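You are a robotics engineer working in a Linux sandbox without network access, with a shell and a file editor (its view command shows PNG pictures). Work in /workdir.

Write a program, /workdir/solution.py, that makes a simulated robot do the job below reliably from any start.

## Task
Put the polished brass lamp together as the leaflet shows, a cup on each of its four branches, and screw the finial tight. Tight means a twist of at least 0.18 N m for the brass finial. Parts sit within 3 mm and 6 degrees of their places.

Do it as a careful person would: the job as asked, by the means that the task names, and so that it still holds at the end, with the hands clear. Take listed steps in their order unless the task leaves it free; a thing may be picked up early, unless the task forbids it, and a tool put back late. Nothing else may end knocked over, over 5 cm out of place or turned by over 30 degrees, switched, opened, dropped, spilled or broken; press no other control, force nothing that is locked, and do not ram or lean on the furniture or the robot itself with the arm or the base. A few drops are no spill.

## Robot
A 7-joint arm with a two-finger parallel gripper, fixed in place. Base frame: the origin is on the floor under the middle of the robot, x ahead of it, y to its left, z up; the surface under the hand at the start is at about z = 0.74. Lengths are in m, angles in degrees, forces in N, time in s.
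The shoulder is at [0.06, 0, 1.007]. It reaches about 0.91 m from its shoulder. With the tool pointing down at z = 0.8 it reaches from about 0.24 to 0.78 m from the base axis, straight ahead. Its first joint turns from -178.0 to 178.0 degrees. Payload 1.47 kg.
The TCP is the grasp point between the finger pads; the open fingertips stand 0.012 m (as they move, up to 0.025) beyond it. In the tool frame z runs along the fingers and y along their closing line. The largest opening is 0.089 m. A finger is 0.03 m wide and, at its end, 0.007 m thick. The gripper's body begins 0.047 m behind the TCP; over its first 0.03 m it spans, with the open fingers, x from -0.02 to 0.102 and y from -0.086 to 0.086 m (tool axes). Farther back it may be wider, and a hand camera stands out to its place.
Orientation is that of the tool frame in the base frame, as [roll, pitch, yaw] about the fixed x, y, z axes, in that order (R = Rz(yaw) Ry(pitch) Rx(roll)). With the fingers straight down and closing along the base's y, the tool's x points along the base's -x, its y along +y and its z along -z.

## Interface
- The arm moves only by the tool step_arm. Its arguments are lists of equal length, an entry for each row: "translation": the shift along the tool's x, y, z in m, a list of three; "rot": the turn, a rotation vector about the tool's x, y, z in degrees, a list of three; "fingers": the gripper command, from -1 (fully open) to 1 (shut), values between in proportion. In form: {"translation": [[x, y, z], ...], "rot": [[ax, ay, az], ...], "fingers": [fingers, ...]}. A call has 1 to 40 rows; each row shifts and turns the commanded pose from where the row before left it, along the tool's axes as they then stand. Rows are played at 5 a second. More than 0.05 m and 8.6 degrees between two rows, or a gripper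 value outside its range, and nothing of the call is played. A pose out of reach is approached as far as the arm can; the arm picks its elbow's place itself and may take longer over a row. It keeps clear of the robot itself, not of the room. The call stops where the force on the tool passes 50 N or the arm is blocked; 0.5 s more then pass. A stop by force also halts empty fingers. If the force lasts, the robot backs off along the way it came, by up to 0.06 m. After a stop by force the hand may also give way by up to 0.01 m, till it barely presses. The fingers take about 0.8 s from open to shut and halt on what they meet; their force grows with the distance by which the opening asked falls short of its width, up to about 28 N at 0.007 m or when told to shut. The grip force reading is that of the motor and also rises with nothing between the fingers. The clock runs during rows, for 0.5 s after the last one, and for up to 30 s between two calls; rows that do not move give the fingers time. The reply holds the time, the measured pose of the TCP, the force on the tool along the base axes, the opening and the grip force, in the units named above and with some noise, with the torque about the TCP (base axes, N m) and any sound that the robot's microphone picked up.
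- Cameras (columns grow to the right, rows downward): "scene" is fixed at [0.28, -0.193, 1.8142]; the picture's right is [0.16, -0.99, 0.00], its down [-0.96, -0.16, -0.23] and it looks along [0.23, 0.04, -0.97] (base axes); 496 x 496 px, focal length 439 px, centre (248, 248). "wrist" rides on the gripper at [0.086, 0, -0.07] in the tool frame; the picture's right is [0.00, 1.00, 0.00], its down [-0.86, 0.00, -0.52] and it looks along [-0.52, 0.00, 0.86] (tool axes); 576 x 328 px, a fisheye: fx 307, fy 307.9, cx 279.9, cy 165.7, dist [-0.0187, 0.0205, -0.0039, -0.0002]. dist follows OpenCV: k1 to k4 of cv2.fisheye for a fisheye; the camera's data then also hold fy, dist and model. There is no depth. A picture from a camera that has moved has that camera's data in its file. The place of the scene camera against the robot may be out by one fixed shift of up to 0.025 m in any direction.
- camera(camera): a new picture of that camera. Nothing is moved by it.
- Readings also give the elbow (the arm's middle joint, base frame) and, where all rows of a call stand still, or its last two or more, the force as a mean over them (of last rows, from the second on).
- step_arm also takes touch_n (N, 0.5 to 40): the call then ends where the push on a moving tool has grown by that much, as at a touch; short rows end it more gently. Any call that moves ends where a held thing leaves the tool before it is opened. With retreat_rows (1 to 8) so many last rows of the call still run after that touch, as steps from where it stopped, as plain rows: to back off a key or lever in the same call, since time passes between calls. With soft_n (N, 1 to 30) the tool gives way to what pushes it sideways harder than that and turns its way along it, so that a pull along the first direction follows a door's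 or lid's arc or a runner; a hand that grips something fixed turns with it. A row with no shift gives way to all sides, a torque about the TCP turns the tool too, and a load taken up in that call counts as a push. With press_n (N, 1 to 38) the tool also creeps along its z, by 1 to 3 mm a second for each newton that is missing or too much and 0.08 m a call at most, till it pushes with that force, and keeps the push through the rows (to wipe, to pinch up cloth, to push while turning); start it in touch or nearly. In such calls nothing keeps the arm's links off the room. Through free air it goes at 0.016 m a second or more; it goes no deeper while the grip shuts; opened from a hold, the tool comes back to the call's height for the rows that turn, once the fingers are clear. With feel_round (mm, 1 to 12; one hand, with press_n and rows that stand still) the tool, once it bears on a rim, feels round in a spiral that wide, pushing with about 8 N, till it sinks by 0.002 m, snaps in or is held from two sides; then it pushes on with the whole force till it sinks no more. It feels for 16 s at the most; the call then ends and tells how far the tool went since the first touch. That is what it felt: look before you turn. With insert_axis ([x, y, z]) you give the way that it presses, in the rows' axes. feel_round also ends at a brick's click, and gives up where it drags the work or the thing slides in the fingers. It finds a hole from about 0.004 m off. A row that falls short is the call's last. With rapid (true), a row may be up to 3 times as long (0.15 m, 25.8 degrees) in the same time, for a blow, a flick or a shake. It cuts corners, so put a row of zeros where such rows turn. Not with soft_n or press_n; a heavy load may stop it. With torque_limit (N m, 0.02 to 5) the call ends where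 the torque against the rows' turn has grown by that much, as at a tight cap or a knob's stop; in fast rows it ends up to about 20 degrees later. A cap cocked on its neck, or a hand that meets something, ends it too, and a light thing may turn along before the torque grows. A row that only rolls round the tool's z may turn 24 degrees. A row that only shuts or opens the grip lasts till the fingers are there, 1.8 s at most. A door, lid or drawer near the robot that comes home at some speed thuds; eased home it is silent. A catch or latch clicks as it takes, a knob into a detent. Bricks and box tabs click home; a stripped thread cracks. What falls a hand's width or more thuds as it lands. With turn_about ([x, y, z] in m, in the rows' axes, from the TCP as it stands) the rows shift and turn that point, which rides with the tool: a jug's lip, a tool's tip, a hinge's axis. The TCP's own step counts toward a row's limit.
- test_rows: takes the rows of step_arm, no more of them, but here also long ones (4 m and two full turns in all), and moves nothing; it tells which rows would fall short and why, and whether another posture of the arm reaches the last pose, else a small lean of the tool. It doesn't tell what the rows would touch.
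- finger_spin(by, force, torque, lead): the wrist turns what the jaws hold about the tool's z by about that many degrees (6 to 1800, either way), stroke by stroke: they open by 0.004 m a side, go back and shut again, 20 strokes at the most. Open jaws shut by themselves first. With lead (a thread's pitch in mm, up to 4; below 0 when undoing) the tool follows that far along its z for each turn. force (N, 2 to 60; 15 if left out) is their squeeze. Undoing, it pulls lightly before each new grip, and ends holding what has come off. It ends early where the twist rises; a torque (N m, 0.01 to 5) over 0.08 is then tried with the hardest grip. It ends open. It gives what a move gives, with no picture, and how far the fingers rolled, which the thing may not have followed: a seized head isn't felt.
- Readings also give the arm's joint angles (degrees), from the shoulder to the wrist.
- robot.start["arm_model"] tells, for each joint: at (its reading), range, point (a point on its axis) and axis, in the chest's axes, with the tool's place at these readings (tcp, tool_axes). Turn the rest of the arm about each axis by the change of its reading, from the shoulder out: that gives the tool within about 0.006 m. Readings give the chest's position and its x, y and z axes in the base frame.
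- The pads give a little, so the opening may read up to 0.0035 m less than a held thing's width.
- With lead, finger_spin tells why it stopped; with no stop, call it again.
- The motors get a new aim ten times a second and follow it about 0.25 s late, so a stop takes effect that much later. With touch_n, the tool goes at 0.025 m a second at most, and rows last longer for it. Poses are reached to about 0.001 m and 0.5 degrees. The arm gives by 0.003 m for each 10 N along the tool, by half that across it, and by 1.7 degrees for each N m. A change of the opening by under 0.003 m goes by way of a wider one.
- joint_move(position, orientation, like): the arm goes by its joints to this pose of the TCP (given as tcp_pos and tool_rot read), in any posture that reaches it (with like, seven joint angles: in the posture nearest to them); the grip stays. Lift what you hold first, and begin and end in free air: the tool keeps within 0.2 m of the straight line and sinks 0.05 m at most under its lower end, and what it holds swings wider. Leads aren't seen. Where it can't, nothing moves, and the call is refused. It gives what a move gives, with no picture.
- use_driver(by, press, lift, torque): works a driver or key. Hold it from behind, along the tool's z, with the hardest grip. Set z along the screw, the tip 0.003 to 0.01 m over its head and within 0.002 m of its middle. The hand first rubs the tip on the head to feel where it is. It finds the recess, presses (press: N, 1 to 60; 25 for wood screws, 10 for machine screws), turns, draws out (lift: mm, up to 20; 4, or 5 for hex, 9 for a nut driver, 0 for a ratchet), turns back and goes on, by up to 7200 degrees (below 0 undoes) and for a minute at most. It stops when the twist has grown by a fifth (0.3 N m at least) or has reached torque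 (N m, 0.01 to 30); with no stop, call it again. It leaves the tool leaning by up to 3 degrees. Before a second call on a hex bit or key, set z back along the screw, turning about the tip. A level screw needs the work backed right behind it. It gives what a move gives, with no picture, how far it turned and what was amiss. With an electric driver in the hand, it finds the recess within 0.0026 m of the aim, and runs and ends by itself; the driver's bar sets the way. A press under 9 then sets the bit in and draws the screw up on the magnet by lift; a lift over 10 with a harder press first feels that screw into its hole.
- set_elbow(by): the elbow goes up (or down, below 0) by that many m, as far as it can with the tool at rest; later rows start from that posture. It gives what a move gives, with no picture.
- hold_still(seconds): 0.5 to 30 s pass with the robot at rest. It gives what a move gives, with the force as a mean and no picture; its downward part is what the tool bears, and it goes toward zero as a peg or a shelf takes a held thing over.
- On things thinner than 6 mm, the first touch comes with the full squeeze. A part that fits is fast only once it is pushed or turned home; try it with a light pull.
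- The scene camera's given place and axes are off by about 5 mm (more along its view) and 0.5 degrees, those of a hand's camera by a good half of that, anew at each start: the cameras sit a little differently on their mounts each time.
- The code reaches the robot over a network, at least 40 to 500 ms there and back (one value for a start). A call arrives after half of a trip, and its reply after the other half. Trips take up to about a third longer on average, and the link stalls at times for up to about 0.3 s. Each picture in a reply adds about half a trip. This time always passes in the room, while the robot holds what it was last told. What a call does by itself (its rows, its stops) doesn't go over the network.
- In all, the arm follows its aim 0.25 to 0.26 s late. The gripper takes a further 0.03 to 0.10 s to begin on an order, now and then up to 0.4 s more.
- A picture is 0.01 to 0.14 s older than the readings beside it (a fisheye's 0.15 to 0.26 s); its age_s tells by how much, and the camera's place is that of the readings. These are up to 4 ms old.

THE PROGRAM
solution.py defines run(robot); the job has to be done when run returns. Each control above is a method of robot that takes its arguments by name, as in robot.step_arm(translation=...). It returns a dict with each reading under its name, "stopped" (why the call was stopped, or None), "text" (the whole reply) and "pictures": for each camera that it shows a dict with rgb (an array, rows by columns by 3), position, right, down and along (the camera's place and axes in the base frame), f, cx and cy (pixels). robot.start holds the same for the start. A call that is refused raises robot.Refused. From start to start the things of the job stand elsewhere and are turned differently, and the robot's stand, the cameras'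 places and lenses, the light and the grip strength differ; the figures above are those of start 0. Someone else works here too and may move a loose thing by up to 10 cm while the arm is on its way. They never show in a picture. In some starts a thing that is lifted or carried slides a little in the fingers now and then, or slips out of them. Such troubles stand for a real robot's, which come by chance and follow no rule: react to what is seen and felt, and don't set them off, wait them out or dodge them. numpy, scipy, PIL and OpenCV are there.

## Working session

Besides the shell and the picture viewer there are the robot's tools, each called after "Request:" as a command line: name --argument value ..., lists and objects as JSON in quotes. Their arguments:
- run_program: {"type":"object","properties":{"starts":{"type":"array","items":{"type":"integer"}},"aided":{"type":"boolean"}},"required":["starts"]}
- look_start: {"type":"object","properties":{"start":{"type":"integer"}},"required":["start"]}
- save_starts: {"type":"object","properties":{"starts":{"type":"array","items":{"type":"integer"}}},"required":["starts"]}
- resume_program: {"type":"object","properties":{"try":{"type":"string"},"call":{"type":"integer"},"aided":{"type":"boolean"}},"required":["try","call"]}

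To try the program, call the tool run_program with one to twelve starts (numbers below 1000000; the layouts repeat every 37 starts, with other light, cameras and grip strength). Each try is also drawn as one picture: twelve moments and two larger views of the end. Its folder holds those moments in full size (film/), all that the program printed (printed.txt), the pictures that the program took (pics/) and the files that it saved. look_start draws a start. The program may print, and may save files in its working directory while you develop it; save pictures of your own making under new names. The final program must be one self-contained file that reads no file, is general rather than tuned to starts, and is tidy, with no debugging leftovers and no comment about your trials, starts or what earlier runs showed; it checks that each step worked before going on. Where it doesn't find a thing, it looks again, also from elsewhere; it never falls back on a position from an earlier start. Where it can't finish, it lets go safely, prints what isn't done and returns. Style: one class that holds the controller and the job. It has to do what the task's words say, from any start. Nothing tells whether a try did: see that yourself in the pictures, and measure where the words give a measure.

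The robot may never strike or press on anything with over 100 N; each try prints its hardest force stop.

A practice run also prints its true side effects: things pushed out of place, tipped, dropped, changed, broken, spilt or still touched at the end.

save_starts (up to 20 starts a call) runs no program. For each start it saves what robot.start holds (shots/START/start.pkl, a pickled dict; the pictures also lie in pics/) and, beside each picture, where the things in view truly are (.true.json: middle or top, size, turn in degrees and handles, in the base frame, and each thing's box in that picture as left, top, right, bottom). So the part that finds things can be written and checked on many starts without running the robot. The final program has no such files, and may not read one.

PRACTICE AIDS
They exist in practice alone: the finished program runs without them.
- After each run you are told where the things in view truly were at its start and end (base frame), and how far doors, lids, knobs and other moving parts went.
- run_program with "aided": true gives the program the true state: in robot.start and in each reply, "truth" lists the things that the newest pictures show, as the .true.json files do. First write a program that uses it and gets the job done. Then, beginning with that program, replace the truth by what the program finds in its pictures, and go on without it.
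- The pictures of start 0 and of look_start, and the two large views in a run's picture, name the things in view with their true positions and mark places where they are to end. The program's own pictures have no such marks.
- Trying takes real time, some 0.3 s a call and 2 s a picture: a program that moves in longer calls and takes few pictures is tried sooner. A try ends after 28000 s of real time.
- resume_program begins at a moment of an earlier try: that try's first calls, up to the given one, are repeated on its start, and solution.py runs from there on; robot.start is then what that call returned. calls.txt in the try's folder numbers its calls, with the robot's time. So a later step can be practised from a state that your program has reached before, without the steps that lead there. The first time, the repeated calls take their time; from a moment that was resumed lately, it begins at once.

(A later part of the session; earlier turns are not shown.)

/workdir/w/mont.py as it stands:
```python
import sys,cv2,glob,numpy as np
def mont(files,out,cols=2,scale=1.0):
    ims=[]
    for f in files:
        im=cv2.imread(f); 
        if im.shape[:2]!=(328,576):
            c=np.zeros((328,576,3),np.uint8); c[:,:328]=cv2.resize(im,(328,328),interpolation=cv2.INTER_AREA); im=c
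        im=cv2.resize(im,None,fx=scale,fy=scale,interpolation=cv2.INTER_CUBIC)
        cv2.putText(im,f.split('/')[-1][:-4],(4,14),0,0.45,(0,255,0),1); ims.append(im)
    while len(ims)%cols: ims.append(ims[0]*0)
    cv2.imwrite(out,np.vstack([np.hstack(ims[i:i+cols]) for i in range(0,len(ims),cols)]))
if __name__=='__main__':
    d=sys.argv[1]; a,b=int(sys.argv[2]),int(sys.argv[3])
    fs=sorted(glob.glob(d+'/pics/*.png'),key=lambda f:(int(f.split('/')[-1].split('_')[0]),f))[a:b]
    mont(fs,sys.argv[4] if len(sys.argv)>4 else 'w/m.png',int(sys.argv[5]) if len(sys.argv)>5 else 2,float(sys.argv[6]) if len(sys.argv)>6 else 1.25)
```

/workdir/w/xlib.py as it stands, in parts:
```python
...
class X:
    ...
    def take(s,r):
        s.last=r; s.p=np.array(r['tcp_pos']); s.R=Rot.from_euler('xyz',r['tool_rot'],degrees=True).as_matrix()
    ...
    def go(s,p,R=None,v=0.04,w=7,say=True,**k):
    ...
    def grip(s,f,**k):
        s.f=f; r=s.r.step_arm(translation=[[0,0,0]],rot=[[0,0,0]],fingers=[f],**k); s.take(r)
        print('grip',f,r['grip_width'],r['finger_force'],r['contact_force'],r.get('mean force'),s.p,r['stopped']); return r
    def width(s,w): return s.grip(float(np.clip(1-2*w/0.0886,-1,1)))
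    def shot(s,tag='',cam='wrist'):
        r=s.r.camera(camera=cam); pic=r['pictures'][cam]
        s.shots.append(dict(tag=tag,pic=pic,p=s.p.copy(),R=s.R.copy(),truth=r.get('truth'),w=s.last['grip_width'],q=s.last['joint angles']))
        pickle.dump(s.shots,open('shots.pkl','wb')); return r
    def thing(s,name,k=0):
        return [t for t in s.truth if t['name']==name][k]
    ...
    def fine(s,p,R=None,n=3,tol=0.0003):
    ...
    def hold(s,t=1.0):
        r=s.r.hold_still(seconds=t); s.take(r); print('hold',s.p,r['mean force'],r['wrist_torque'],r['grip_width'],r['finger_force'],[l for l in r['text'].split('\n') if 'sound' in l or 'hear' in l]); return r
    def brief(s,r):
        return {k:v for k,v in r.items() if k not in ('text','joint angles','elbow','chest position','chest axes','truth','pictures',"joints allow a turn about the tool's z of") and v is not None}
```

View /workdir/w/a.png

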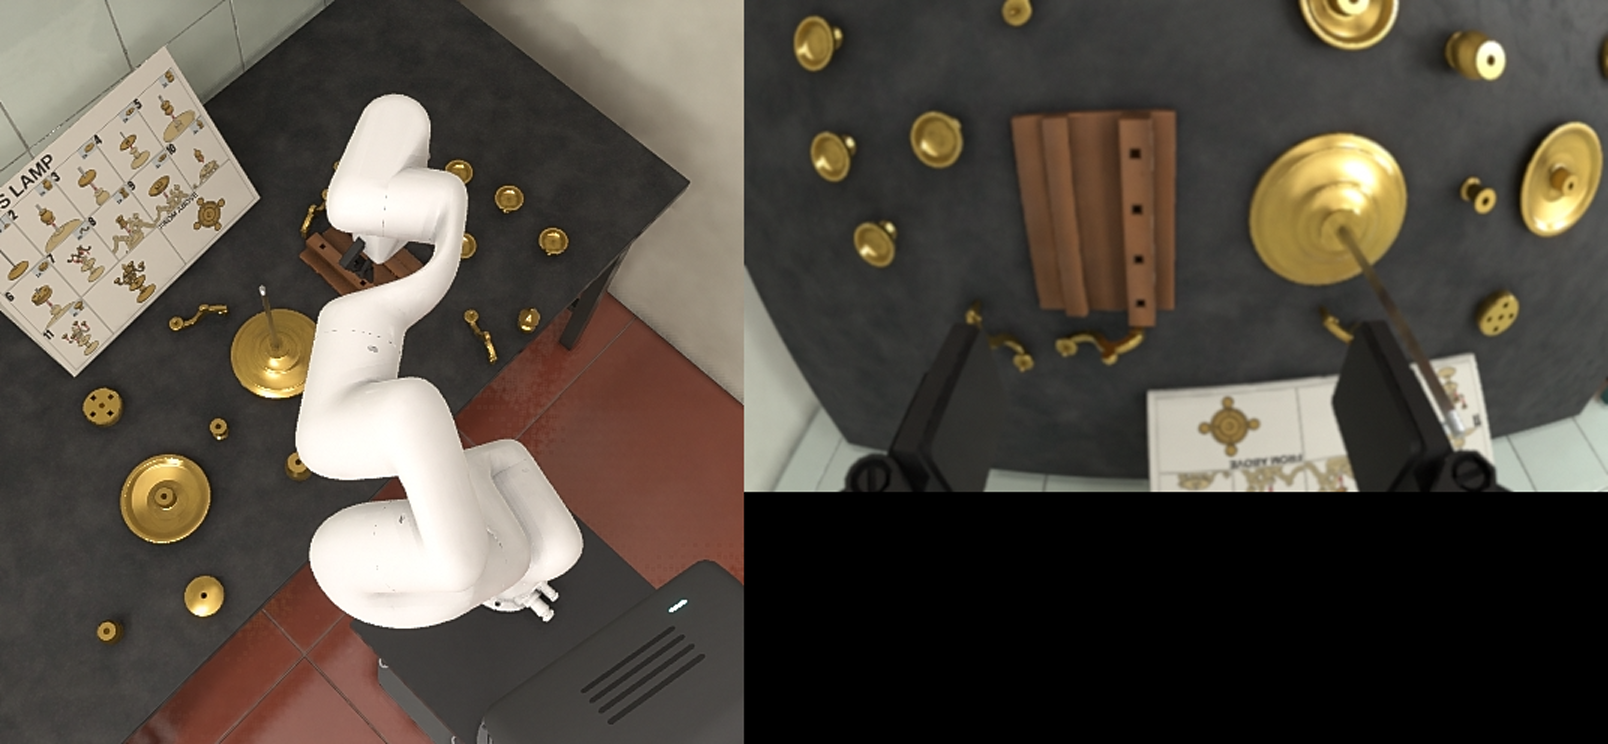

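```bash
cd /workdir; cat >> w/xlib.py <<'E'
    def live(s,name,k=0):
        l=[t for t in s.last['truth'] if t['name']==name]
        return [(t['centre'],t['yaw'],t['tilt']) for t in l]
    def path(s,poses,**k):
        T=[];Q=[];p0,R0=s.cp,s.cR
        for p,R in poses:
            T.append((R0.T@(p-p0)).tolist()); Q.append(np.degrees(Rot.from_matrix(R0.T@R).as_rotvec()).tolist()); p0,R0=p,R
        r=s.r.step_arm(translation=T,rot=Q,fingers=[s.f]*len(T),**k); s.take(r); s.cp,s.cR=p0,R0
        if r['stopped']: s.cp,s.cR=s.p.copy(),s.R.copy()
        return r
def tip(w): return 0.012+0.055*(np.sqrt(1-(0.6448-(0.0886-w)/0.11)**2)-0.7643)
E
cat w/xlib.py > solution.py; cat >> solution.py <<'E'
def run(robot):
    x=X(robot); t0=time.time()
    r=robot.joint_move(position=[0.42,-0.1,1.1],orientation=[180,0,0],like=[0,0,0,100,0,80,0]); x.take(r); x.cp,x.cR=np.array([0.42,-0.1,1.1]),down(180,0)
    rod=np.array([0.534,0.005]); seat=0.774
    for name,w,h,zt,zc,piv in (('vase stem',0.044,0.046,0.012,0.025,1),('brass collar',0.056,0.016,0.0015,0.008,1),('large oil dish',0.026,0.026,0.011,0.019,1),('beaded stem',0.035,0.038,0.018,0.027,0),('branch ring',0.056,0.02,0.004,0.01,0)):
        c=np.array(x.thing(name)['centre']); print('=====',name,c)
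        zg=0.74+zt+tip(w)
        x.go([c[0],c[1],1.08],down(180,0),say=False); x.width(w+0.018); x.go([c[0],c[1],zg+0.03],say=False); x.shot(name)
        x.fine([c[0],c[1],zg],n=2); x.grip(1); off=x.p-np.array([c[0],c[1],0.74])
        x.go([c[0],c[1],1.08],say=False); x.hold(); x.shot(name)
        x.go([*rod,1.08],down(90,0),say=False); x.fine([*rod,0.989+off[2]],n=2); print(x.live(name))
        r=x.go(x.cp-[0,0,0.015],v=0.002,touch_n=3)
        if r['stopped']:
            r=robot.step_arm(translation=[[0,0,0]],rot=[[0,0,0]],fingers=[1],press_n=3,feel_round=3); x.take(r); print(x.brief(r)); x.cp,x.cR=x.p.copy(),x.R.copy()
        x.go([x.p[0],x.p[1],max(seat+off[2]+0.002,0.95)],v=0.01); x.hold(); print(x.live(name))
        if piv:
            x.width(x.last['grip_width']+0.003-0.003); x.hold()
            x.width(w-0.003) if 0 else None
            d=off[2]-zc; c0=x.cp+x.cR@np.array([0,0,d]); R0=x.cR
            for a0 in range(0,42,14):
                ps=[]
                for a in np.arange(a0+2,a0+15,2):
                    R=R0@Rot.from_euler('y',-a,degrees=True).as_matrix(); ps.append((c0-R@np.array([0,0,d]),R))
                r=x.path(ps); print('pivot',a,x.R[:,2],x.brief(r),x.live(name),x.live('lamp foot'))
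            x.shot('piv')
            r=x.go(x.cp+[0,0,seat+zc+0.004-c0[2]],v=0.015); print(x.live(name)); x.shot('low')
        r=x.width(w+0.012); print(r.get('heard')); x.go(x.cp-x.cR[:,2]*0.05,say=False); x.go([x.cp[0],x.cp[1],1.08],say=False); print(x.live(name),x.live('lamp foot'))
        seat+=h
    x.go([*rod,1.08],down(180,0)); x.shot('end')
    print(time.time()-t0)
E
python3 - <<'E'
import numpy as np
from scipy.spatial.transform import Rotation as Rot
def down(yaw=0.0,tilt=0.0):
    return (Rot.from_euler('z',yaw,degrees=True)*Rot.from_euler('y',-tilt,degrees=True)).as_matrix()@np.diag([-1.,1,-1])
print(down(90,40).round(2), (down(90,0)@Rot.from_euler('y',-40,degrees=True).as_matrix()).round(2))
E
```

```text
[[-0.   -1.    0.  ]
 [-0.77  0.    0.64]
 [-0.64 -0.   -0.77]] [[-0.   -1.    0.  ]
 [-0.77  0.    0.64]
 [-0.64  0.   -0.77]]
```

Request:
run_program --starts '[19]' --aided true

```text
start 19: the program ran to its end; ended at 216 s after 133 calls; force stops 3, the hardest at 68 N; side effects: none; picture: runs/010_start19/film.png
truly, at the start (base frame, m): lamp foot middle [0.534, 0.005, 0.862], turned -95.0 degrees; vase stem middle [0.375, 0.11, 0.763], turned -76.0 degrees; brass collar middle [0.336, 0.335, 0.748], turned 135.0 degrees; large oil dish middle [0.482, 0.281, 0.753], turned -148.0 degrees; beaded stem middle [0.39, 0.461, 0.759], turned 78.0 degrees; branch ring middle [0.657, 0.257, 0.75], turned -86.0 degrees; slim stem middle [0.504, 0.155, 0.755], turned -110.0 degrees; small oil dish middle [0.348, -0.005, 0.75], turned -122.0 degrees; lamp branch middle [0.667, -0.209, 0.763], turned -74.0 degrees; oil cup middle [0.457, -0.444, 0.754], turned -175.0 degrees; lamp branch middle [0.328, -0.236, 0.763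], turned -22.0 degrees; oil cup middle [0.55, -0.421, 0.754], turned -153.0 degrees; lamp branch middle [0.672, -0.313, 0.763], turned 32.0 degrees; oil cup middle [0.354, -0.435, 0.754], turned -179.0 degrees; lamp branch middle [0.663, 0.056, 0.763], turned 62.0 degrees; oil cup middle [0.453, -0.325, 0.754], turned 145.0 degrees
truly, at the end (base frame, m): lamp foot middle [0.534, 0.005, 0.862], turned -95.0 degrees; brass collar middle [0.371, 0.279, 0.748], turned 95.0 degrees; large oil dish middle [0.534, 0.005, 0.833], turned 117.0 degrees; branch ring middle [0.535, 0.006, 0.894], turned 170.0 degrees; slim stem middle [0.504, 0.155, 0.755], turned -110.0 degrees; small oil dish middle [0.348, -0.005, 0.75], turned -122.0 degrees; lamp branch middle [0.667, -0.209, 0.763], turned -74.0 degrees; oil cup middle [0.457, -0.444, 0.754], turned -175.0 degrees; lamp branch middle [0.328, -0.236, 0.763], turned -22.0 degrees; oil cup middle [0.55, -0.421, 0.754], turned -153.0 degrees; lamp branch middle [0.672, -0.313, 0.763], turned 32.0 degrees; oil cup middle [0.354, -0.435, 0.754], turned -179.0 degrees; lamp branch middle [0.663, 0.056, 0.763], turned 62.0 degrees; oil cup middle [0.453, -0.325, 0.754], turned 145.0 degrees; brass finial middle [0.292, -0.306, 0.77], turned 139.0 degrees; branch stand middle [0.54, -0.2, 0.756], turned -90.0 degrees
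2, 0.0, 0.0] [0.03, 0.16, -0.05] [0.3894 0.4593 1.0817] None
   fine [ 0.4   2.7  -1.52] [ 0.1  0.1 -0.2]
   fine [0.   0.2  0.48] [0.1 0.1 0.4]
grip 1 0.0337 24.3 [0.2, -0.2, -0.6] [-0.07, -0.1, 0.1] [0.3901 0.4612 0.7827] None
hold [0.3893 0.4609 1.0797] [-0.03, 0.04, -1.57] [0.02, 0.03, -0.04] 0.0337 24.0 []
   fine [1.2 1.7 0.2] [-0.2  0.1  0.1]
   fine [ 0.6 -0.6  0.4] [-0.2  0.1  0.1]
[([0.534, 0.006, 1.009], -13.0, 1)]
go 174.1 [0.5358 0.0061 1.0173] err [-0.7 -1.5  0.8] [ 0.2  0.1 -0.3] F [-0.3, -0.1, -1.4] w 0.0337 [-30.8, -0.4, 31.3, 108.8, 0.0, 71.9, 90.6] {'stops so far': '3, the hardest at 68 N'}
go 176.6 [0.5351 0.0046 0.95  ] err [-0.7 -1.9  0.6] [-0.  -0.1 -0.3] F [0.7, 0.1, -2.4] w 0.0322 [-29.9, 2.3, 30.8, 117.4, -1.8, 60.8, 91.9] {'stops so far': '3, the hardest at 68 N'}
hold [0.5344 0.0027 0.9507] [0.05, -0.17, -1.92] [-0.04, -0.04, 0.0] 0.0322 23.6 []
[([0.534, 0.004, 0.926], -23.0, 0)]
grip -0.060948081264108334 0.0467 0.1 [-0.3, -0.4, -0.9] [-0.15, 0.0, -0.44] [0.5345 0.0026 0.9509] None
None
[([0.534, 0.005, 0.865], -13.0, 0)] [([0.534, 0.005, 0.862], -95.0, 0)]
===== branch ring [0.657 0.257 0.75 ]
grip -0.6704288939051919 0.0739 0.1 [-0.5, -0.5, 0.5] [-0.16, 0.1, -0.02] [0.652  0.2475 1.0794] None
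   fine [ 1.9   2.6  -1.68] [ 0.09 -0.11  0.  ]
   fine [-0.6  -0.5  -0.38] [ 0.09 -0.11  0.  ]
grip 1 0.0568 23.7 [-0.5, -0.5, 0.6] [0.48, -0.42, 0.3] [0.6565 0.2568 0.7649] None
hold [0.6555 0.2563 1.0695] [-0.02, 0.03, -3.58] [-0.02, 0.02, 0.02] 0.0568 23.9 []
   fine [ 2.6 -0.2 -0.4] [ 0.4 -0.2 -0.1]
   fine [-0.8  0.2 -0.3] [-0.   0.1 -0.1]
[([0.534, 0.006, 0.999], -173.0, 0)]
go 205.9 [0.5358 0.005  0.9982] err [-0.7  0.7 -0. ] [-0.4 -0.   0.3] F [0.1, -0.5, -3.4] w 0.0568 [-17.4, -0.2, 18.1, 112.0, 0.1, 68.0, 90.5] {'stops so far': '3, the hardest at 68 N'}
go 207.6 [0.5351 0.0057 0.95  ] err [-1.8  0.5 -0.7] [-0.5  0.   0.2] F [0.6, -1.9, -4.1] w 0.0568 [-17.0, 1.7, 17.9, 118.1, -0.7, 60.2, 91.2] {'stops so far': '3, the hardest at 68 N'}
hold [0.5333 0.0062 0.9493] [1.79, -2.0, -4.22] [-0.04, 0.0, -0.01] 0.0568 23.5 []
[([0.533, 0.006, 0.935], -173.0, 0)]
grip -0.5349887133182845 0.0686 0.0 [-0.6, -0.7, -0.1] [0.5, -0.55, -1.03] [0.5333 0.0063 0.9503] None
None
[([0.535, 0.006, 0.894], 170.0, 0)] [([0.534, 0.005, 0.862], -95.0, 0)]
go 215.9 [0.534 0.005 1.08 ] err [-2.5  0.8  1.4] [-0.  -0.1 -0.1] F [-0.3, 0.2, 0.0] w 0.0686 [-14.6, -1.5, 15.1, 99.9, 0.4, 81.5, 0.5] {'stops so far': '3, the hardest at 68 N'}
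256.95725083351135
```

```bash
cd /workdir; sed -e 's/\[\(-\?[0-9.]*, \)\{6\}-\?[0-9.]*\]//' runs/010_start19/printed.txt | cut -c1-330 | head -78; python3 w/mont.py runs/010_start19 2 20 w/m1.png 4 0.8
```

```text
===== vase stem [0.375 0.11  0.763]
grip -0.399548532731377 0.0622 0.2 [0.0, 0.2, 0.2] [0.0, 0.05, 0.03] [0.3749 0.1112 1.08  ] None
   fine [-0.3  -0.9  -0.54] [-0.1  0.  -0. ]
   fine [ 0.7   0.1  -0.34] [-0.1  0.1  0.1]
grip 1 0.0422 24.1 [0.9, 0.6, 0.1] [0.16, 0.33, -0.04] [0.3753 0.1096 0.7752] None
hold [0.3761 0.1064 1.0793] [0.23, -0.14, -2.98] [0.01, 0.01, 0.03] 0.0405 23.7 []
   fine [-0.2 -0.9 -1.5] [-0.   0.  -0.1]
   fine [0.  0.5 1.3] [ 0.  -0.1 -0.1]
[([0.533, 0.005, 1.011], -157.0, 1)]
go 25.6 [0.5338 0.0046 1.009 ] err [ 0.2  0.6 -0.3] [-0.   0.2  0.3] F [-0.6, -0.8, -3.8] w 0.0405  {}
go 27.4 [0.534  0.0052 0.95  ] err [-0.2  0.4  0.6] [-0.   0.1  0.3] F [-0.5, -0.4, -2.8] w 0.0405  {}
hold [0.5337 0.0055 0.9508] [-0.09, 0.13, -3.16] [0.02, -0.03, 0.01] 0.0405 23.7 []
[([0.534, 0.005, 0.938], -157.0, 1)]
grip 0.08577878103837466 0.0408 0.0 [-0.2, 0.8, 0.5] [0.09, -0.24, -1.03] [0.5344 0.0056 0.9518] None
hold [0.5343 0.0057 0.9515] [-0.07, 0.23, -0.01] [0.01, 0.03, 0.02] 0.0408 0.1 []
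pivot 14 [ 0.0026  0.2419 -0.9703] {'t': 34.0, 'tcp_pos': [0.5344, 0.0031, 0.9505], 'tool_rot': [-179.9, 14.0, -90.2], 'contact_force': [0.6, 1.5, 0.3], 'wrist_torque': [0.03, 0.02, 0.03], 'grip_width': 0.0408, 'finger_force': 0.0} [([0.534, 0.005, 0.797], -152.0, 0)] [([0.534, 0.005, 0.862], -95.0, 0)]
pivot 28 [ 0.0078  0.4694 -0.8829] {'t': 36.0, 'tcp_pos': [0.5339, -0.0004, 0.9488], 'tool_rot': [-179.6, 28.0, -90.1], 'contact_force': [-0.9, 0.6, 0.3], 'wrist_torque': [-0.02, 0.01, 0.01], 'grip_width': 0.0408, 'finger_force': 0.1} [([0.534, 0.005, 0.797], -152.0, 0)] [([0.534, 0.005, 0.862], -95.0, 0)]
pivot 42 [ 0.0023  0.6678 -0.7443] {'t': 38.1, 'tcp_pos': [0.5351, -0.0023, 0.9475], 'tool_rot': [180.0, 41.9, -90.2], 'contact_force': [-0.4, -0.8, -0.6], 'wrist_torque': [0.0, -0.01, 0.01], 'grip_width': 0.0408, 'finger_force': 0.1} [([0.534, 0.005, 0.797], -152.0, 0)] [([0.534, 0.005, 0.862], -95.0, 0)]
go 40.9 [ 0.534  -0.0016  0.8106] err [ 1.1 -0.7 -0.5] [-0.1   0.17 -0.03] F [-1.7, -0.7, 2.3] w 0.0415  {}
[([0.535, 0.005, 0.797], -153.0, 0)]
grip -0.26410835214446937 0.0565 0.0 [0.8, -0.1, 0.4] [-0.21, -0.38, 0.02] [ 0.535  -0.0022  0.81  ] None
None
[([0.535, 0.005, 0.797], -153.0, 0)] [([0.534, 0.005, 0.862], -95.0, 0)]
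===== brass collar [0.336 0.335 0.748]
grip -0.6704288939051919 0.0744 0.1 [0.2, -0.6, 0.5] [0.23, -0.09, 0.05] [0.3359 0.3331 1.0793] None
   fine [-0.4   1.4  -5.88] [0.4 0.1 0.2]
   fine [ 0.7  -0.8   0.12] [ 0.1  0.  -0.2]
grip 1 0.0 19.4 [-0.1, 3.0, 6.3] [-0.77, 2.07, 4.96] [0.3371 0.3364 0.7645] None
hold [0.3383 0.3356 1.0782] [0.08, -0.07, 0.01] [0.01, 0.01, 0.01] 0.0 19.8 []
   fine [-0.9 -0.4  1.3] [-0.  -0.3 -0. ]
   fine [-0.4 -0.8  1. ] [-0.  -0.2  0.1]
[([0.371, 0.279, 0.748], 95.0, 0)]
go 71.0 [0.5327 0.0038 1.0008] err [0.7 1.4 8.2] [ 0.  -0.  -0.2] F [0.2, 0.5, 0.2] w 0.0  {'stopped': "stopped in row 5: the force on the tool changed by as much as was asked; the commanded pose now lies on the row's line, as far along as the tool got", 'stops so far': '1, the hardest at 50 N', 'stopped in row 5': "the force on
{'t': 88.2, 'tcp_pos': [0.5305, 0.0057, 1.009], 'tool_rot': [-179.5, -0.1, -90.1], 'contact_force': [0.0, -1.8, 2.7], 'mean force': [-0.14, -1.24, 2.91], 'wrist_torque': [-0.05, -0.01, -0.03], 'grip_width': 0.0, 'finger_force': 19.7, 'the tool went since the first touch': [-0.0024, 0.0008, 0.0], 'stops so far': '1, the hardest a
go 89.6 [0.5305 0.0057 0.95  ] err [ 3.   0.1 59.1] [-0.6  -1.   -0.19] F [-0.2, 0.0, 2.5] w 0.0  {'stopped': 'stopped in row 4: the force on the tool passed its limit at 68 N (the readings are from after the stop); the commanded pose is now the measured one', 'stops so far': '2, the hardest at 68 N', 'stopped in row 4': 'the fo
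hold [0.5335 0.0058 1.0091] [-1.5, -0.42, 4.26] [0.03, 0.05, 0.01] 0.0 19.6 []
[([0.371, 0.279, 0.748], 95.0, 0)]
grip 1.0 0.0 19.9 [-1.9, 0.0, 4.1] [-1.31, -0.29, 4.09] [0.5335 0.0058 1.0091] None
hold [0.5335 0.0058 1.0091] [-1.48, -0.35, 4.05] [-0.01, 0.03, -0.01] 0.0 19.4 []
pivot 14 [ 0.0328  0.2283 -0.973 ] {'t': 95.8, 'tcp_pos': [0.5339, 0.0014, 1.0093], 'tool_rot': [-178.1, 13.2, -89.9], 'contact_force': [0.4, -0.9, 4.9], 'wrist_torque': [-0.02, 0.0, 0.01], 'grip_width': 0.0, 'finger_force': 19.5, 'stops so far': '2, the hardest at 68 N'} [([0.371, 0.279, 0.748], 95.0, 0)] [([0.534, 0.005, 0.862
pivot 28 [ 0.0247  0.4571 -0.8891] {'t': 97.8, 'tcp_pos': [0.534, -0.0041, 1.0087], 'tool_rot': [-178.4, 27.2, -89.6], 'contact_force': [-1.2, -1.2, 4.9], 'wrist_torque': [-0.03, 0.03, 0.0], 'grip_width': 0.0, 'finger_force': 18.6, 'stops so far': '2, the hardest at 68 N'} [([0.371, 0.279, 0.748], 95.0, 0)] [([0.534, 0.005, 0.86
pivot 42 [ 0.0234  0.6575 -0.7531] {'t': 99.8, 'tcp_pos': [0.5339, -0.0097, 1.0064], 'tool_rot': [-178.0, 41.1, -89.0], 'contact_force': [-1.2, -5.3, 5.0], 'wrist_torque': [-0.03, 0.02, -0.02], 'grip_width': 0.0, 'finger_force': 19.0, 'stops so far': '2, the hardest at 68 N'} [([0.371, 0.279, 0.748], 95.0, 0)] [([0.534, 0.005, 0
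go 101.3 [ 0.5336 -0.0053  0.8444] err [  3.2 -12.3 155.3] [ 0.14 -1.05 -0.06] F [-3.3, -2.1, 3.4] w 0.0  {'stopped': 'stopped in row 4: the force on the tool passed its limit at 64 N (the readings are from after the stop); the commanded pose is now the measured one', 'stops so far': '3, the hardest at 68 N', 'stopped in row 4':
[([0.371, 0.279, 0.748], 95.0, 0)]
grip -0.5349887133182845 0.069 0.1 [0.5, -0.2, 0.2] [0.17, -0.11, 0.75] [ 0.5368 -0.0172  1.    ] None
None
[([0.371, 0.279, 0.748], 95.0, 0)] [([0.534, 0.005, 0.862], -95.0, 0)]
===== large oil dish [0.482 0.281 0.753]
grip 0.006772009029345383 0.0449 0.0 [-0.5, 0.0, 0.5] [0.09, -0.02, -0.08] [0.4819 0.2829 1.0784] None
   fine [-0.1   0.2   0.71] [ 0.3 -0.  -0. ]
   fine [-0.9  -0.5   0.31] [0.2 0.1 0. ]
grip 1 0.0257 24.0 [-1.1, -0.2, -0.1] [-0.21, -0.44, 0.21] [0.4813 0.281  0.7753] None
hold [0.4833 0.2835 1.0787] [-0.09, -0.02, -5.35] [-0.02, 0.0, 0.0] 0.0239 24.4 []
   fine [-0.7 -1.2 -0.1] [ 0.2  0.  -0.1]
   fine [ 0.  -0.4  1.1] [ 0.2  0.  -0.1]
[([0.535, 0.005, 1.0], 112.0, 3)]
go 129.3 [0.5333 0.0034 1.0103] err [ 1.4  1.5 -1.8] [-0.2 -0.2  0.3] F [0.8, -0.1, -6.4] w 0.0239  {'stops so far': '3, the hardest at 68 N'}
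go 131.4 [0.5347 0.0049 0.95  ] err [ 0.2  0.1 -1.2] [-0.3 -0.   0.2] F [-4.7, -1.6, -4.8] w 0.0239  {'stops so far': '3, the hardest at 68 N'}
hold [0.5349 0.005  0.9488] [-3.55, -1.05, -4.61] [0.01, 0.06, -0.01] 0.0239 24.3 []
[([0.535, 0.005, 0.924], 112.0, 2)]
grip 0.46049661399548525 0.0238 0.0 [-0.1, 0.3, -0.2] [0.01, 0.04, -0.83] [0.5348 0.0048 0.9486] None
hold [0.5347 0.0048 0.9485] [-0.07, -0.14, -0.33] [-0.02, -0.02, 0.03] 0.0238 0.0 []
pivot 14 [ 0.0039  0.2453 -0.9694] {'t': 138.4, 'tcp_pos': [0.5372, 0.0021, 0.9485], 'tool_rot': [-179.8, 14.2, -90.1], 'contact_force': [-0.7, -0.7, -0.6], 'wrist_torque': [0.0, -0.01, 0.0], 'grip_width': 0.0238, 'finger_force': 0.0, 'stops so far': '3, the hardest at 68 N'} [([0.534, 0.005, 0.833], 117.0, 0)] [([0.534, 0.005, 
pivot 28 [ 0.0061  0.4679 -0.8838] {'t': 140.6, 'tcp_pos': [0.5364, -0.0018, 0.9474], 'tool_rot': [-179.7, 27.9, -90.1], 'contact_force': [-0.7, 0.4, 0.4], 'wrist_torque': [0.03, 0.03, -0.01], 'grip_width': 0.0238, 'finger_force': 0.1, 'stops so far': '3, the hardest at 68 N'} [([0.534, 0.005, 0.833], 117.0, 0)] [([0.534, 0.005,
pivot 42 [ 0.0041  0.6717 -0.7408] {'t': 142.7, 'tcp_pos': [0.5365, -0.005, 0.9449], 'tool_rot': [-179.7, 42.2, -89.9], 'contact_force': [-0.4, 0.2, 0.0], 'wrist_torque': [-0.04, 0.01, 0.02], 'grip_width': 0.0238, 'finger_force': 0.0, 'stops so far': '3, the hardest at 68 N'} [([0.534, 0.005, 0.833], 117.0, 0)] [([0.534, 0.005, 
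go 144.5 [ 0.5347 -0.006   0.871 ] err [2.7 0.7 3.5] [-0.2  -0.22  0.2 ] F [-1.6, -0.2, 8.3] w 0.0242  {'stops so far': '3, the hardest at 68 N'}
[([0.534, 0.005, 0.833], 117.0, 0)]
grip 0.14221218961625282 0.0377 0.0 [0.4, 0.3, 0.4] [-0.21, 0.02, 0.26] [ 0.5373 -0.0053  0.8744] None
None
[([0.534, 0.005, 0.833], 117.0, 0)] [([0.534, 0.005, 0.862], -95.0, 0)]
===== beaded stem [0.39  0.461 0.759]
grip -0.196388261851016 0.0528 0.1 [-0.2, 0.0, 0.0] [0.03, 0.16, -0.05] [0.3894 0.4593 1.0817] None
   fine [ 0.4   2.7  -1.52] [ 0.1  0.1 -0.2]
   fine [0.   0.2  0.48] [0.1 0.1 0.4]
grip 1 0.0337 24.3 [0.2, -0.2, -0.6] [-0.07, -0.1, 0.1] [0.3901 0.4612 0.7827] None
hold [0.3893 0.4609 1.0797] [-0.03, 0.04, -1.57] [0.02, 0.03, -0.04] 0.0337 24.0 []
   fine [1.2 1.7 0.2] [-0.2  0.1  0.1]
   fine [ 0.6 -0.6  0.4] [-0.2  0.1  0.1]
```

View /workdir/w/m1.png

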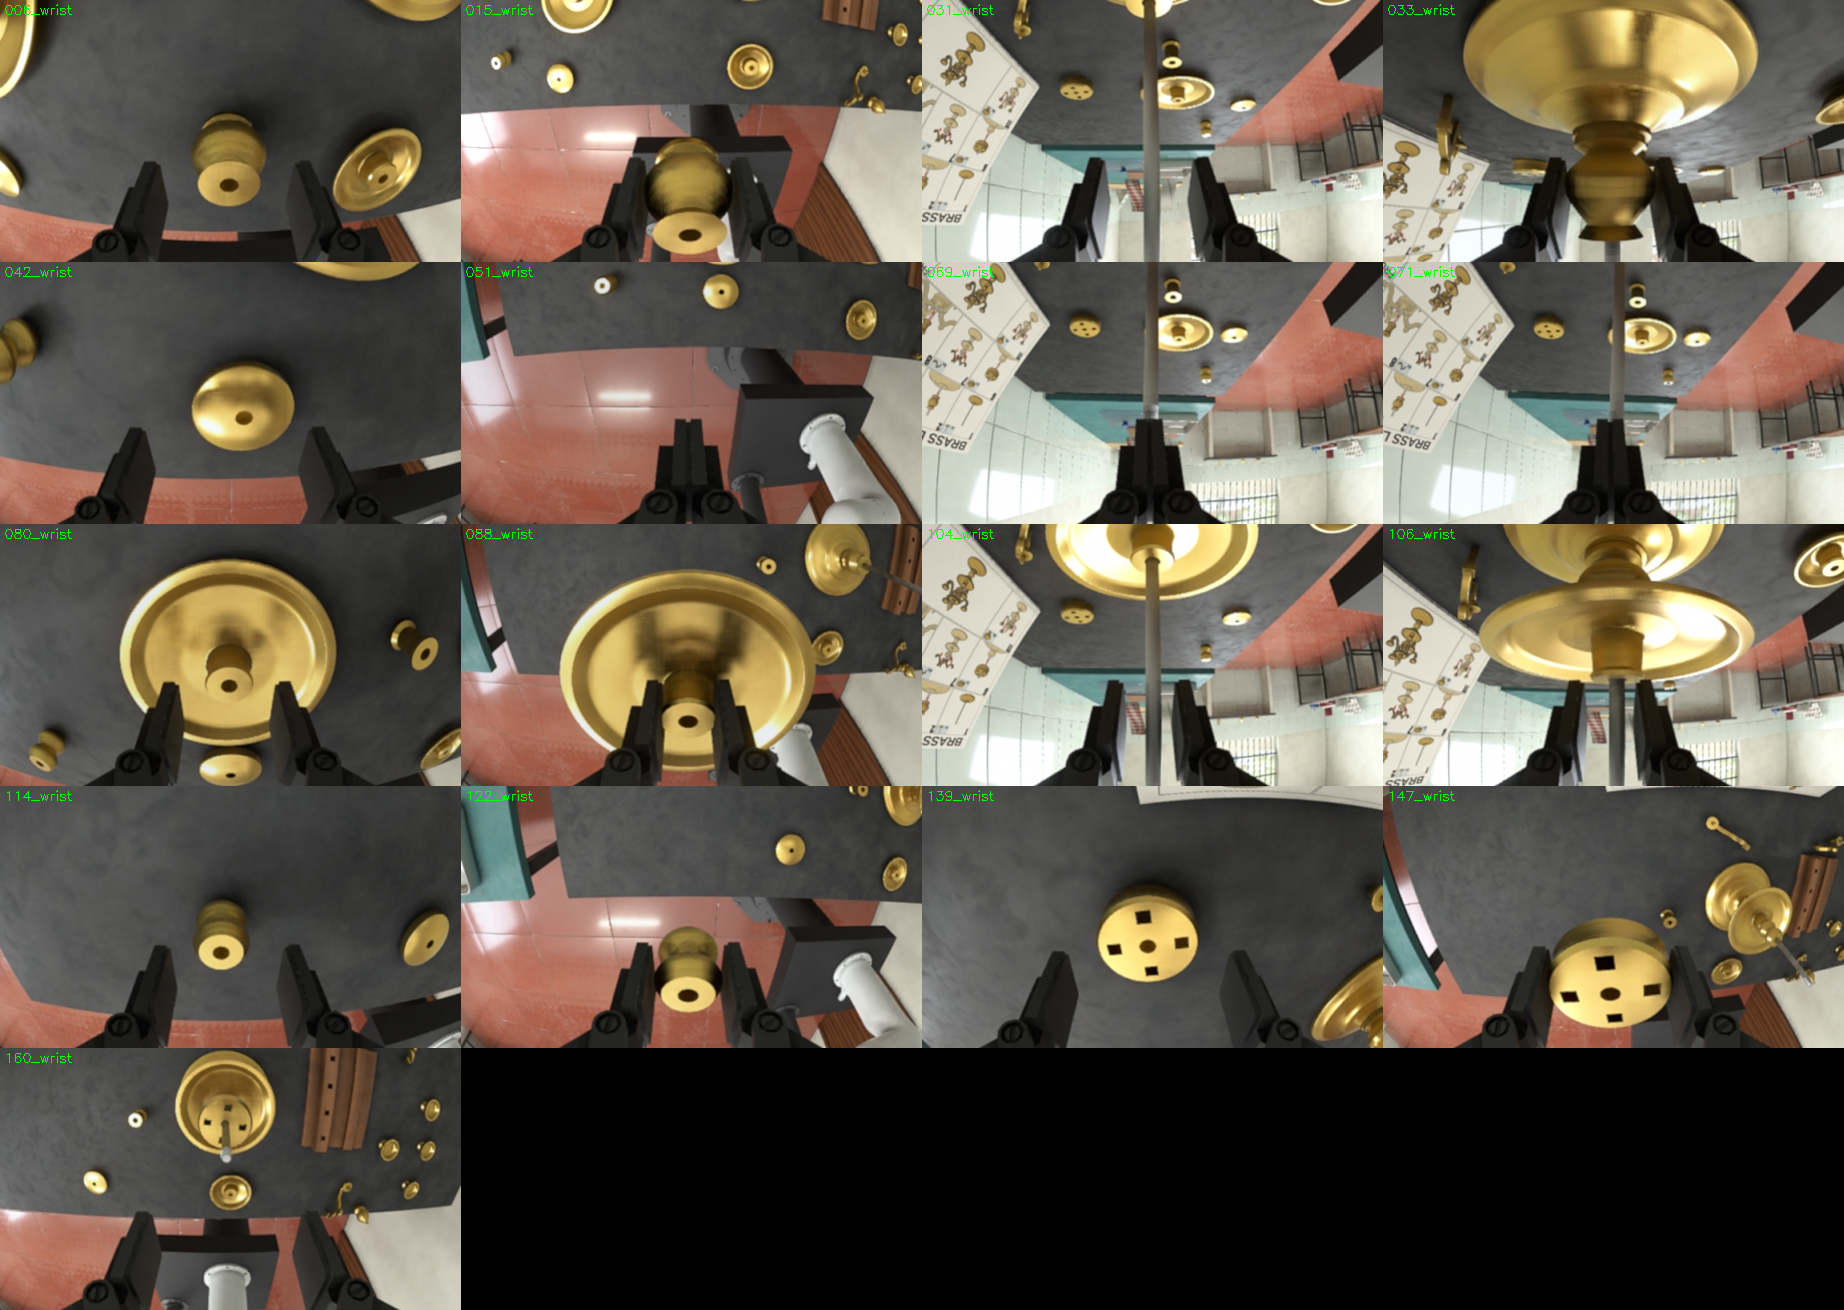

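```bash
cd /workdir; cat w/xlib.py > solution.py; cat >> solution.py <<'E'
def run(robot):
    x=X(robot); t0=time.time()
    def pose(az,r,z,tilt): 
        a=np.radians(az); return np.array([0.06+r*np.cos(a),r*np.sin(a),z]),down(az+180,tilt)
    az0=np.degrees(np.arctan2(x.p[1],x.p[0]-0.06))
    azs=[-50,-24,2,28,54,80]
    if az0>15: azs=azs[::-1]
    x.go(x.p+[0,0,1.12-x.p[2]],say=False)
    p,R=pose(az0,0.45,1.12,0)
    r=robot.joint_move(position=p.tolist(),orientation=Rot.from_matrix(R).as_euler('xyz',degrees=True).tolist(),like=[az0,-10,0,105,0,85,0]); x.take(r); x.cp,x.cR=p,R
    for az in azs:
        x.go(*pose(az,0.52,1.09,0),v=0.05,w=8.5,say=False); time.sleep(0.3); x.shot('in')
    for az in azs[::-1]:
        x.go(*pose(az,0.58,1.07,-38),v=0.05,w=8.5,say=False); time.sleep(0.3); x.shot('out')
    print(time.time()-t0,x.last['t'],x.last['joint angles'])
E
```

```text
(no output)
```

Request:
run_program --starts '[2,10,13,26]' --aided true

```text
start 2: the program ran to its end; ended at 32 s after 26 calls; force stops 0; side effects: none; picture: runs/011_start2/film.png
truly, at the start (base frame, m): lamp foot middle [0.487, -0.227, 0.862], turned -86.0 degrees; vase stem middle [0.343, -0.098, 0.763], turned -77.0 degrees; brass collar middle [0.365, 0.166, 0.748], turned -121.0 degrees; large oil dish middle [0.404, 0.024, 0.753], turned -78.0 degrees; beaded stem middle [0.55, -0.015, 0.759], turned -75.0 degrees; branch ring middle [0.6, 0.065, 0.75], turned 104.0 degrees; slim stem middle [0.584, -0.07, 0.755], turned -155.0 degrees; small oil dish middle [0.327, -0.246, 0.75], turned 27.0 degrees; lamp branch middle [0.619, -0.512, 0.763], turned -155.0 degrees; oil cup middle [0.368, -0.382, 0.754], turned -112.0 degrees; lamp branch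 middle [0.391, -0.454, 0.763], turned -21.0 degrees; oil cup middle [0.489, -0.573, 0.754], turned -78.0 degrees; lamp branch middle [0.634, -0.226, 0.763], turned 83.0 degrees; oil cup middle [0.715, -0.547, 0.754], turned 43.0 degrees; lamp branch middle [0.536, -0.407, 0.76], turned -4.0 degrees; oil cup middle [0.283, -0.431, 0.754], turned 83.0 degrees
truly, at the end (base frame, m): lamp foot middle [0.487, -0.227, 0.862], turned -86.0 degrees; vase stem middle [0.343, -0.098, 0.763], turned -77.0 degrees; brass collar middle [0.365, 0.166, 0.748], turned -121.0 degrees; large oil dish middle [0.404, 0.024, 0.753], turned -78.0 degrees; beaded stem middle [0.55, -0.015, 0.759], turned -75.0 degrees; branch ring middle [0.6, 0.065, 0.75], turned 104.0 degrees; slim stem middle [0.584, -0.07, 0.755], turned -155.0 degrees; small oil dish middle [0.327, -0.246, 0.75], turned 27.0 degrees; lamp branch middle [0.619, -0.512, 0.763], turned -155.0 degrees; oil cup middle [0.368, -0.382, 0.754], turned -112.0 degrees; lamp branch middle [0.391, -0.454, 0.763], turned -21.0 degrees; oil cup middle [0.489, -0.573, 0.754], turned -78.0 degrees; lamp branch middle [0.634, -0.226, 0.763], turned 83.0 degrees; oil cup middle [0.715, -0.547, 0.754], turned 43.0 degrees; lamp branch middle [0.536, -0.407, 0.76], turned -4.0 degrees; oil cup middle [0.283, -0.431, 0.754], turned 83.0 degrees
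51.20196509361267 31.7 [44.5, -5.7, 34.8, 121.6, 6.9, 25.1, -4.7]

start 10: the program ran to its end; ended at 35 s after 26 calls; force stops 0; side effects: none; picture: runs/011_start10/film.png
truly, at the start (base frame, m): lamp foot middle [0.472, 0.515, 0.862], turned 40.0 degrees; vase stem middle [0.092, 0.596, 0.763], turned 23.0 degrees; brass collar middle [0.15, 0.646, 0.748], turned -133.0 degrees; large oil dish middle [0.268, 0.572, 0.753], turned 121.0 degrees; beaded stem middle [0.125, 0.508, 0.759], turned -22.0 degrees; branch ring middle [0.332, 0.703, 0.75], turned -91.0 degrees; slim stem middle [0.218, 0.382, 0.755], turned -179.0 degrees; small oil dish middle [0.324, 0.43, 0.75], turned -44.0 degrees; lamp branch middle [0.403, 0.189, 0.763], turned -152.0 degrees; oil cup middle [0.68, 0.216, 0.754], turned -76.0 degrees; lamp branch middle [0.526, 0.397, 0.748], turned -154.0 degrees; oil cup middle [0.46, 0.264, 0.754], turned 122.0 degrees; lamp branch middle [0.787, 0.217, 0.763], turned 21.0 degrees; oil cup middle [0.719, 0.111, 0.754], turned 138.0 degrees; lamp branch middle [0.751, 0.34, 0.748], turned -112.0 degrees; oil cup middle [0.622, 0.064, 0.754], turned 98.0 degrees
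truly, at the end (base frame, m): lamp foot middle [0.472, 0.515, 0.862], turned 40.0 degrees; vase stem middle [0.092, 0.596, 0.763], turned 23.0 degrees; brass collar middle [0.15, 0.646, 0.748], turned -133.0 degrees; large oil dish middle [0.268, 0.572, 0.753], turned 121.0 degrees; beaded stem middle [0.125, 0.508, 0.759], turned -22.0 degrees; branch ring middle [0.332, 0.703, 0.75], turned -91.0 degrees; slim stem middle [0.218, 0.382, 0.755], turned -179.0 degrees; small oil dish middle [0.324, 0.43, 0.75], turned -44.0 degrees; lamp branch middle [0.403, 0.189, 0.763], turned -152.0 degrees; oil cup middle [0.68, 0.216, 0.754], turned -76.0 degrees; lamp branch middle [0.526, 0.397, 0.748], turned -154.0 degrees; oil cup middle [0.46, 0.264, 0.754], turned 122.0 degrees; lamp branch middle [0.787, 0.217, 0.763], turned 21.0 degrees; oil cup middle [0.719, 0.111, 0.754], turned 138.0 degrees; lamp branch middle [0.751, 0.34, 0.748], turned -112.0 degrees; oil cup middle [0.622, 0.064, 0.754], turned 98.0 degrees
51.56327223777771 34.0 [-20.9, -5.3, -28.7, 121.3, -5.6, 25.4, 3.9]

start 13: the program ran to its end; ended at 31 s after 26 calls; force stops 0; side effects: none; picture: runs/011_start13/film.png
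truly, at the start (base frame, m): lamp foot middle [0.483, -0.001, 0.862], turned -91.0 degrees; vase stem middle [0.373, 0.182, 0.763], turned -6.0 degrees; brass collar middle [0.309, 0.373, 0.748], turned -106.0 degrees; large oil dish middle [0.496, 0.169, 0.753], turned 89.0 degrees; beaded stem middle [0.309, 0.236, 0.759], turned 104.0 degrees; branch ring middle [0.572, 0.348, 0.75], turned 113.0 degrees; slim stem middle [0.39, 0.405, 0.755], turned -134.0 degrees; small oil dish middle [0.328, -0.045, 0.75], turned 61.0 degrees; lamp branch middle [0.612, -0.011, 0.763], turned 103.0 degrees; oil cup middle [0.504, -0.335, 0.754], turned -43.0 degrees; lamp branch middle [0.433, -0.44, 0.763], turned -13.0 degrees; oil cup middle [0.261, -0.364, 0.754], turned 23.0 degrees; lamp branch middle [0.462, -0.184, 0.778], turned -82.0 degrees; oil cup middle [0.237, -0.156, 0.754], turned 48.0 degrees; lamp branch middle [0.411, -0.136, 0.77], turned 87.0 degrees; oil cup middle [0.409, -0.331, 0.754], turned -93.0 degrees
truly, at the end (base frame, m): lamp foot middle [0.483, -0.001, 0.862], turned -91.0 degrees; vase stem middle [0.373, 0.182, 0.763], turned -6.0 degrees; brass collar middle [0.309, 0.373, 0.748], turned -106.0 degrees; large oil dish middle [0.496, 0.169, 0.753], turned 89.0 degrees; beaded stem middle [0.309, 0.236, 0.759], turned 104.0 degrees; branch ring middle [0.572, 0.348, 0.75], turned 113.0 degrees; slim stem middle [0.39, 0.405, 0.755], turned -134.0 degrees; small oil dish middle [0.328, -0.045, 0.75], turned 61.0 degrees; lamp branch middle [0.612, -0.011, 0.763], turned 103.0 degrees; oil cup middle [0.504, -0.335, 0.754], turned -43.0 degrees; lamp branch middle [0.433, -0.44, 0.763], turned -13.0 degrees; oil cup middle [0.261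, -0.364, 0.754], turned 23.0 degrees; lamp branch middle [0.462, -0.184, 0.778], turned -82.0 degrees; oil cup middle [0.237, -0.156, 0.754], turned 48.0 degrees; lamp branch middle [0.411, -0.136, 0.77], turned 87.0 degrees; oil cup middle [0.409, -0.331, 0.754], turned -93.0 degrees
52.26637649536133 30.7 [-29.9, -4.9, -19.7, 121.5, -4.1, 24.9, 3.0]

start 26: the program ran to its end; ended at 39 s after 26 calls; force stops 0; side effects: none; picture: runs/011_start26/film.png
truly, at the start (base frame, m): lamp foot middle [0.556, 0.25, 0.862], turned 41.0 degrees; vase stem middle [0.34, 0.464, 0.763], turned 118.0 degrees; brass collar middle [0.641, 0.573, 0.748], turned 159.0 degrees; large oil dish middle [0.455, 0.451, 0.753], turned -89.0 degrees; beaded stem middle [0.491, 0.679, 0.759], turned -17.0 degrees; branch ring middle [0.573, 0.439, 0.75], turned -84.0 degrees; slim stem middle [0.319, 0.299, 0.755], turned 21.0 degrees; small oil dish middle [0.347, 0.206, 0.75], turned -81.0 degrees; lamp branch middle [0.528, 0.116, 0.773], turned -179.0 degrees; oil cup middle [0.725, -0.156, 0.754], turned -79.0 degrees; lamp branch middle [0.528, -0.042, 0.769], turned 90.0 degrees; oil cup middle [0.616, -0.056, 0.754], turned 9.0 degrees; lamp branch middle [0.565, 0.047, 0.78], turned -89.0 degrees; oil cup middle [0.467, -0.09, 0.754], turned 68.0 degrees; lamp branch middle [0.64, 0.051, 0.767], turned -21.0 degrees; oil cup middle [0.342, -0.146, 0.754], turned 128.0 degrees
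truly, at the end (base frame, m): lamp foot middle [0.556, 0.25, 0.862], turned 41.0 degrees; vase stem middle [0.34, 0.464, 0.763], turned 118.0 degrees; brass collar middle [0.641, 0.573, 0.748], turned 159.0 degrees; large oil dish middle [0.455, 0.451, 0.753], turned -89.0 degrees; beaded stem middle [0.491, 0.679, 0.759], turned -17.0 degrees; branch ring middle [0.573, 0.439, 0.75], turned -84.0 degrees; slim stem middle [0.319, 0.299, 0.755], turned 21.0 degrees; small oil dish middle [0.347, 0.206, 0.75], turned -81.0 degrees; lamp branch middle [0.528, 0.116, 0.773], turned -179.0 degrees; oil cup middle [0.725, -0.156, 0.754], turned -79.0 degrees; lamp branch middle [0.528, -0.042, 0.769], turned 90.0 degrees; oil cup middle [0.616, -0.056, 0.754], turned 9.0 degrees; lamp branch middle [0.565, 0.047, 0.78], turned -89.0 degrees; oil cup middle [0.467, -0.09, 0.754], turned 68.0 degrees; lamp branch middle [0.64, 0.051, 0.767], turned -21.0 degrees; oil cup middle [0.342, -0.146, 0.754], turned 128.0 degrees
56.10971117019653 38.4 [-21.9, -5.7, -27.6, 121.7, -5.7, 25.2, 4.0]
```

```bash
cd /workdir; ls runs; python3 w/mont.py runs/*_start26 2 20 w/m1.png 3 1.0
```

```text
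003_start0
004_start0
005_start0
006_start10
007_start0
008_start0
009_start3
010_start19
011_start10
011_start13
011_start2
011_start26
```

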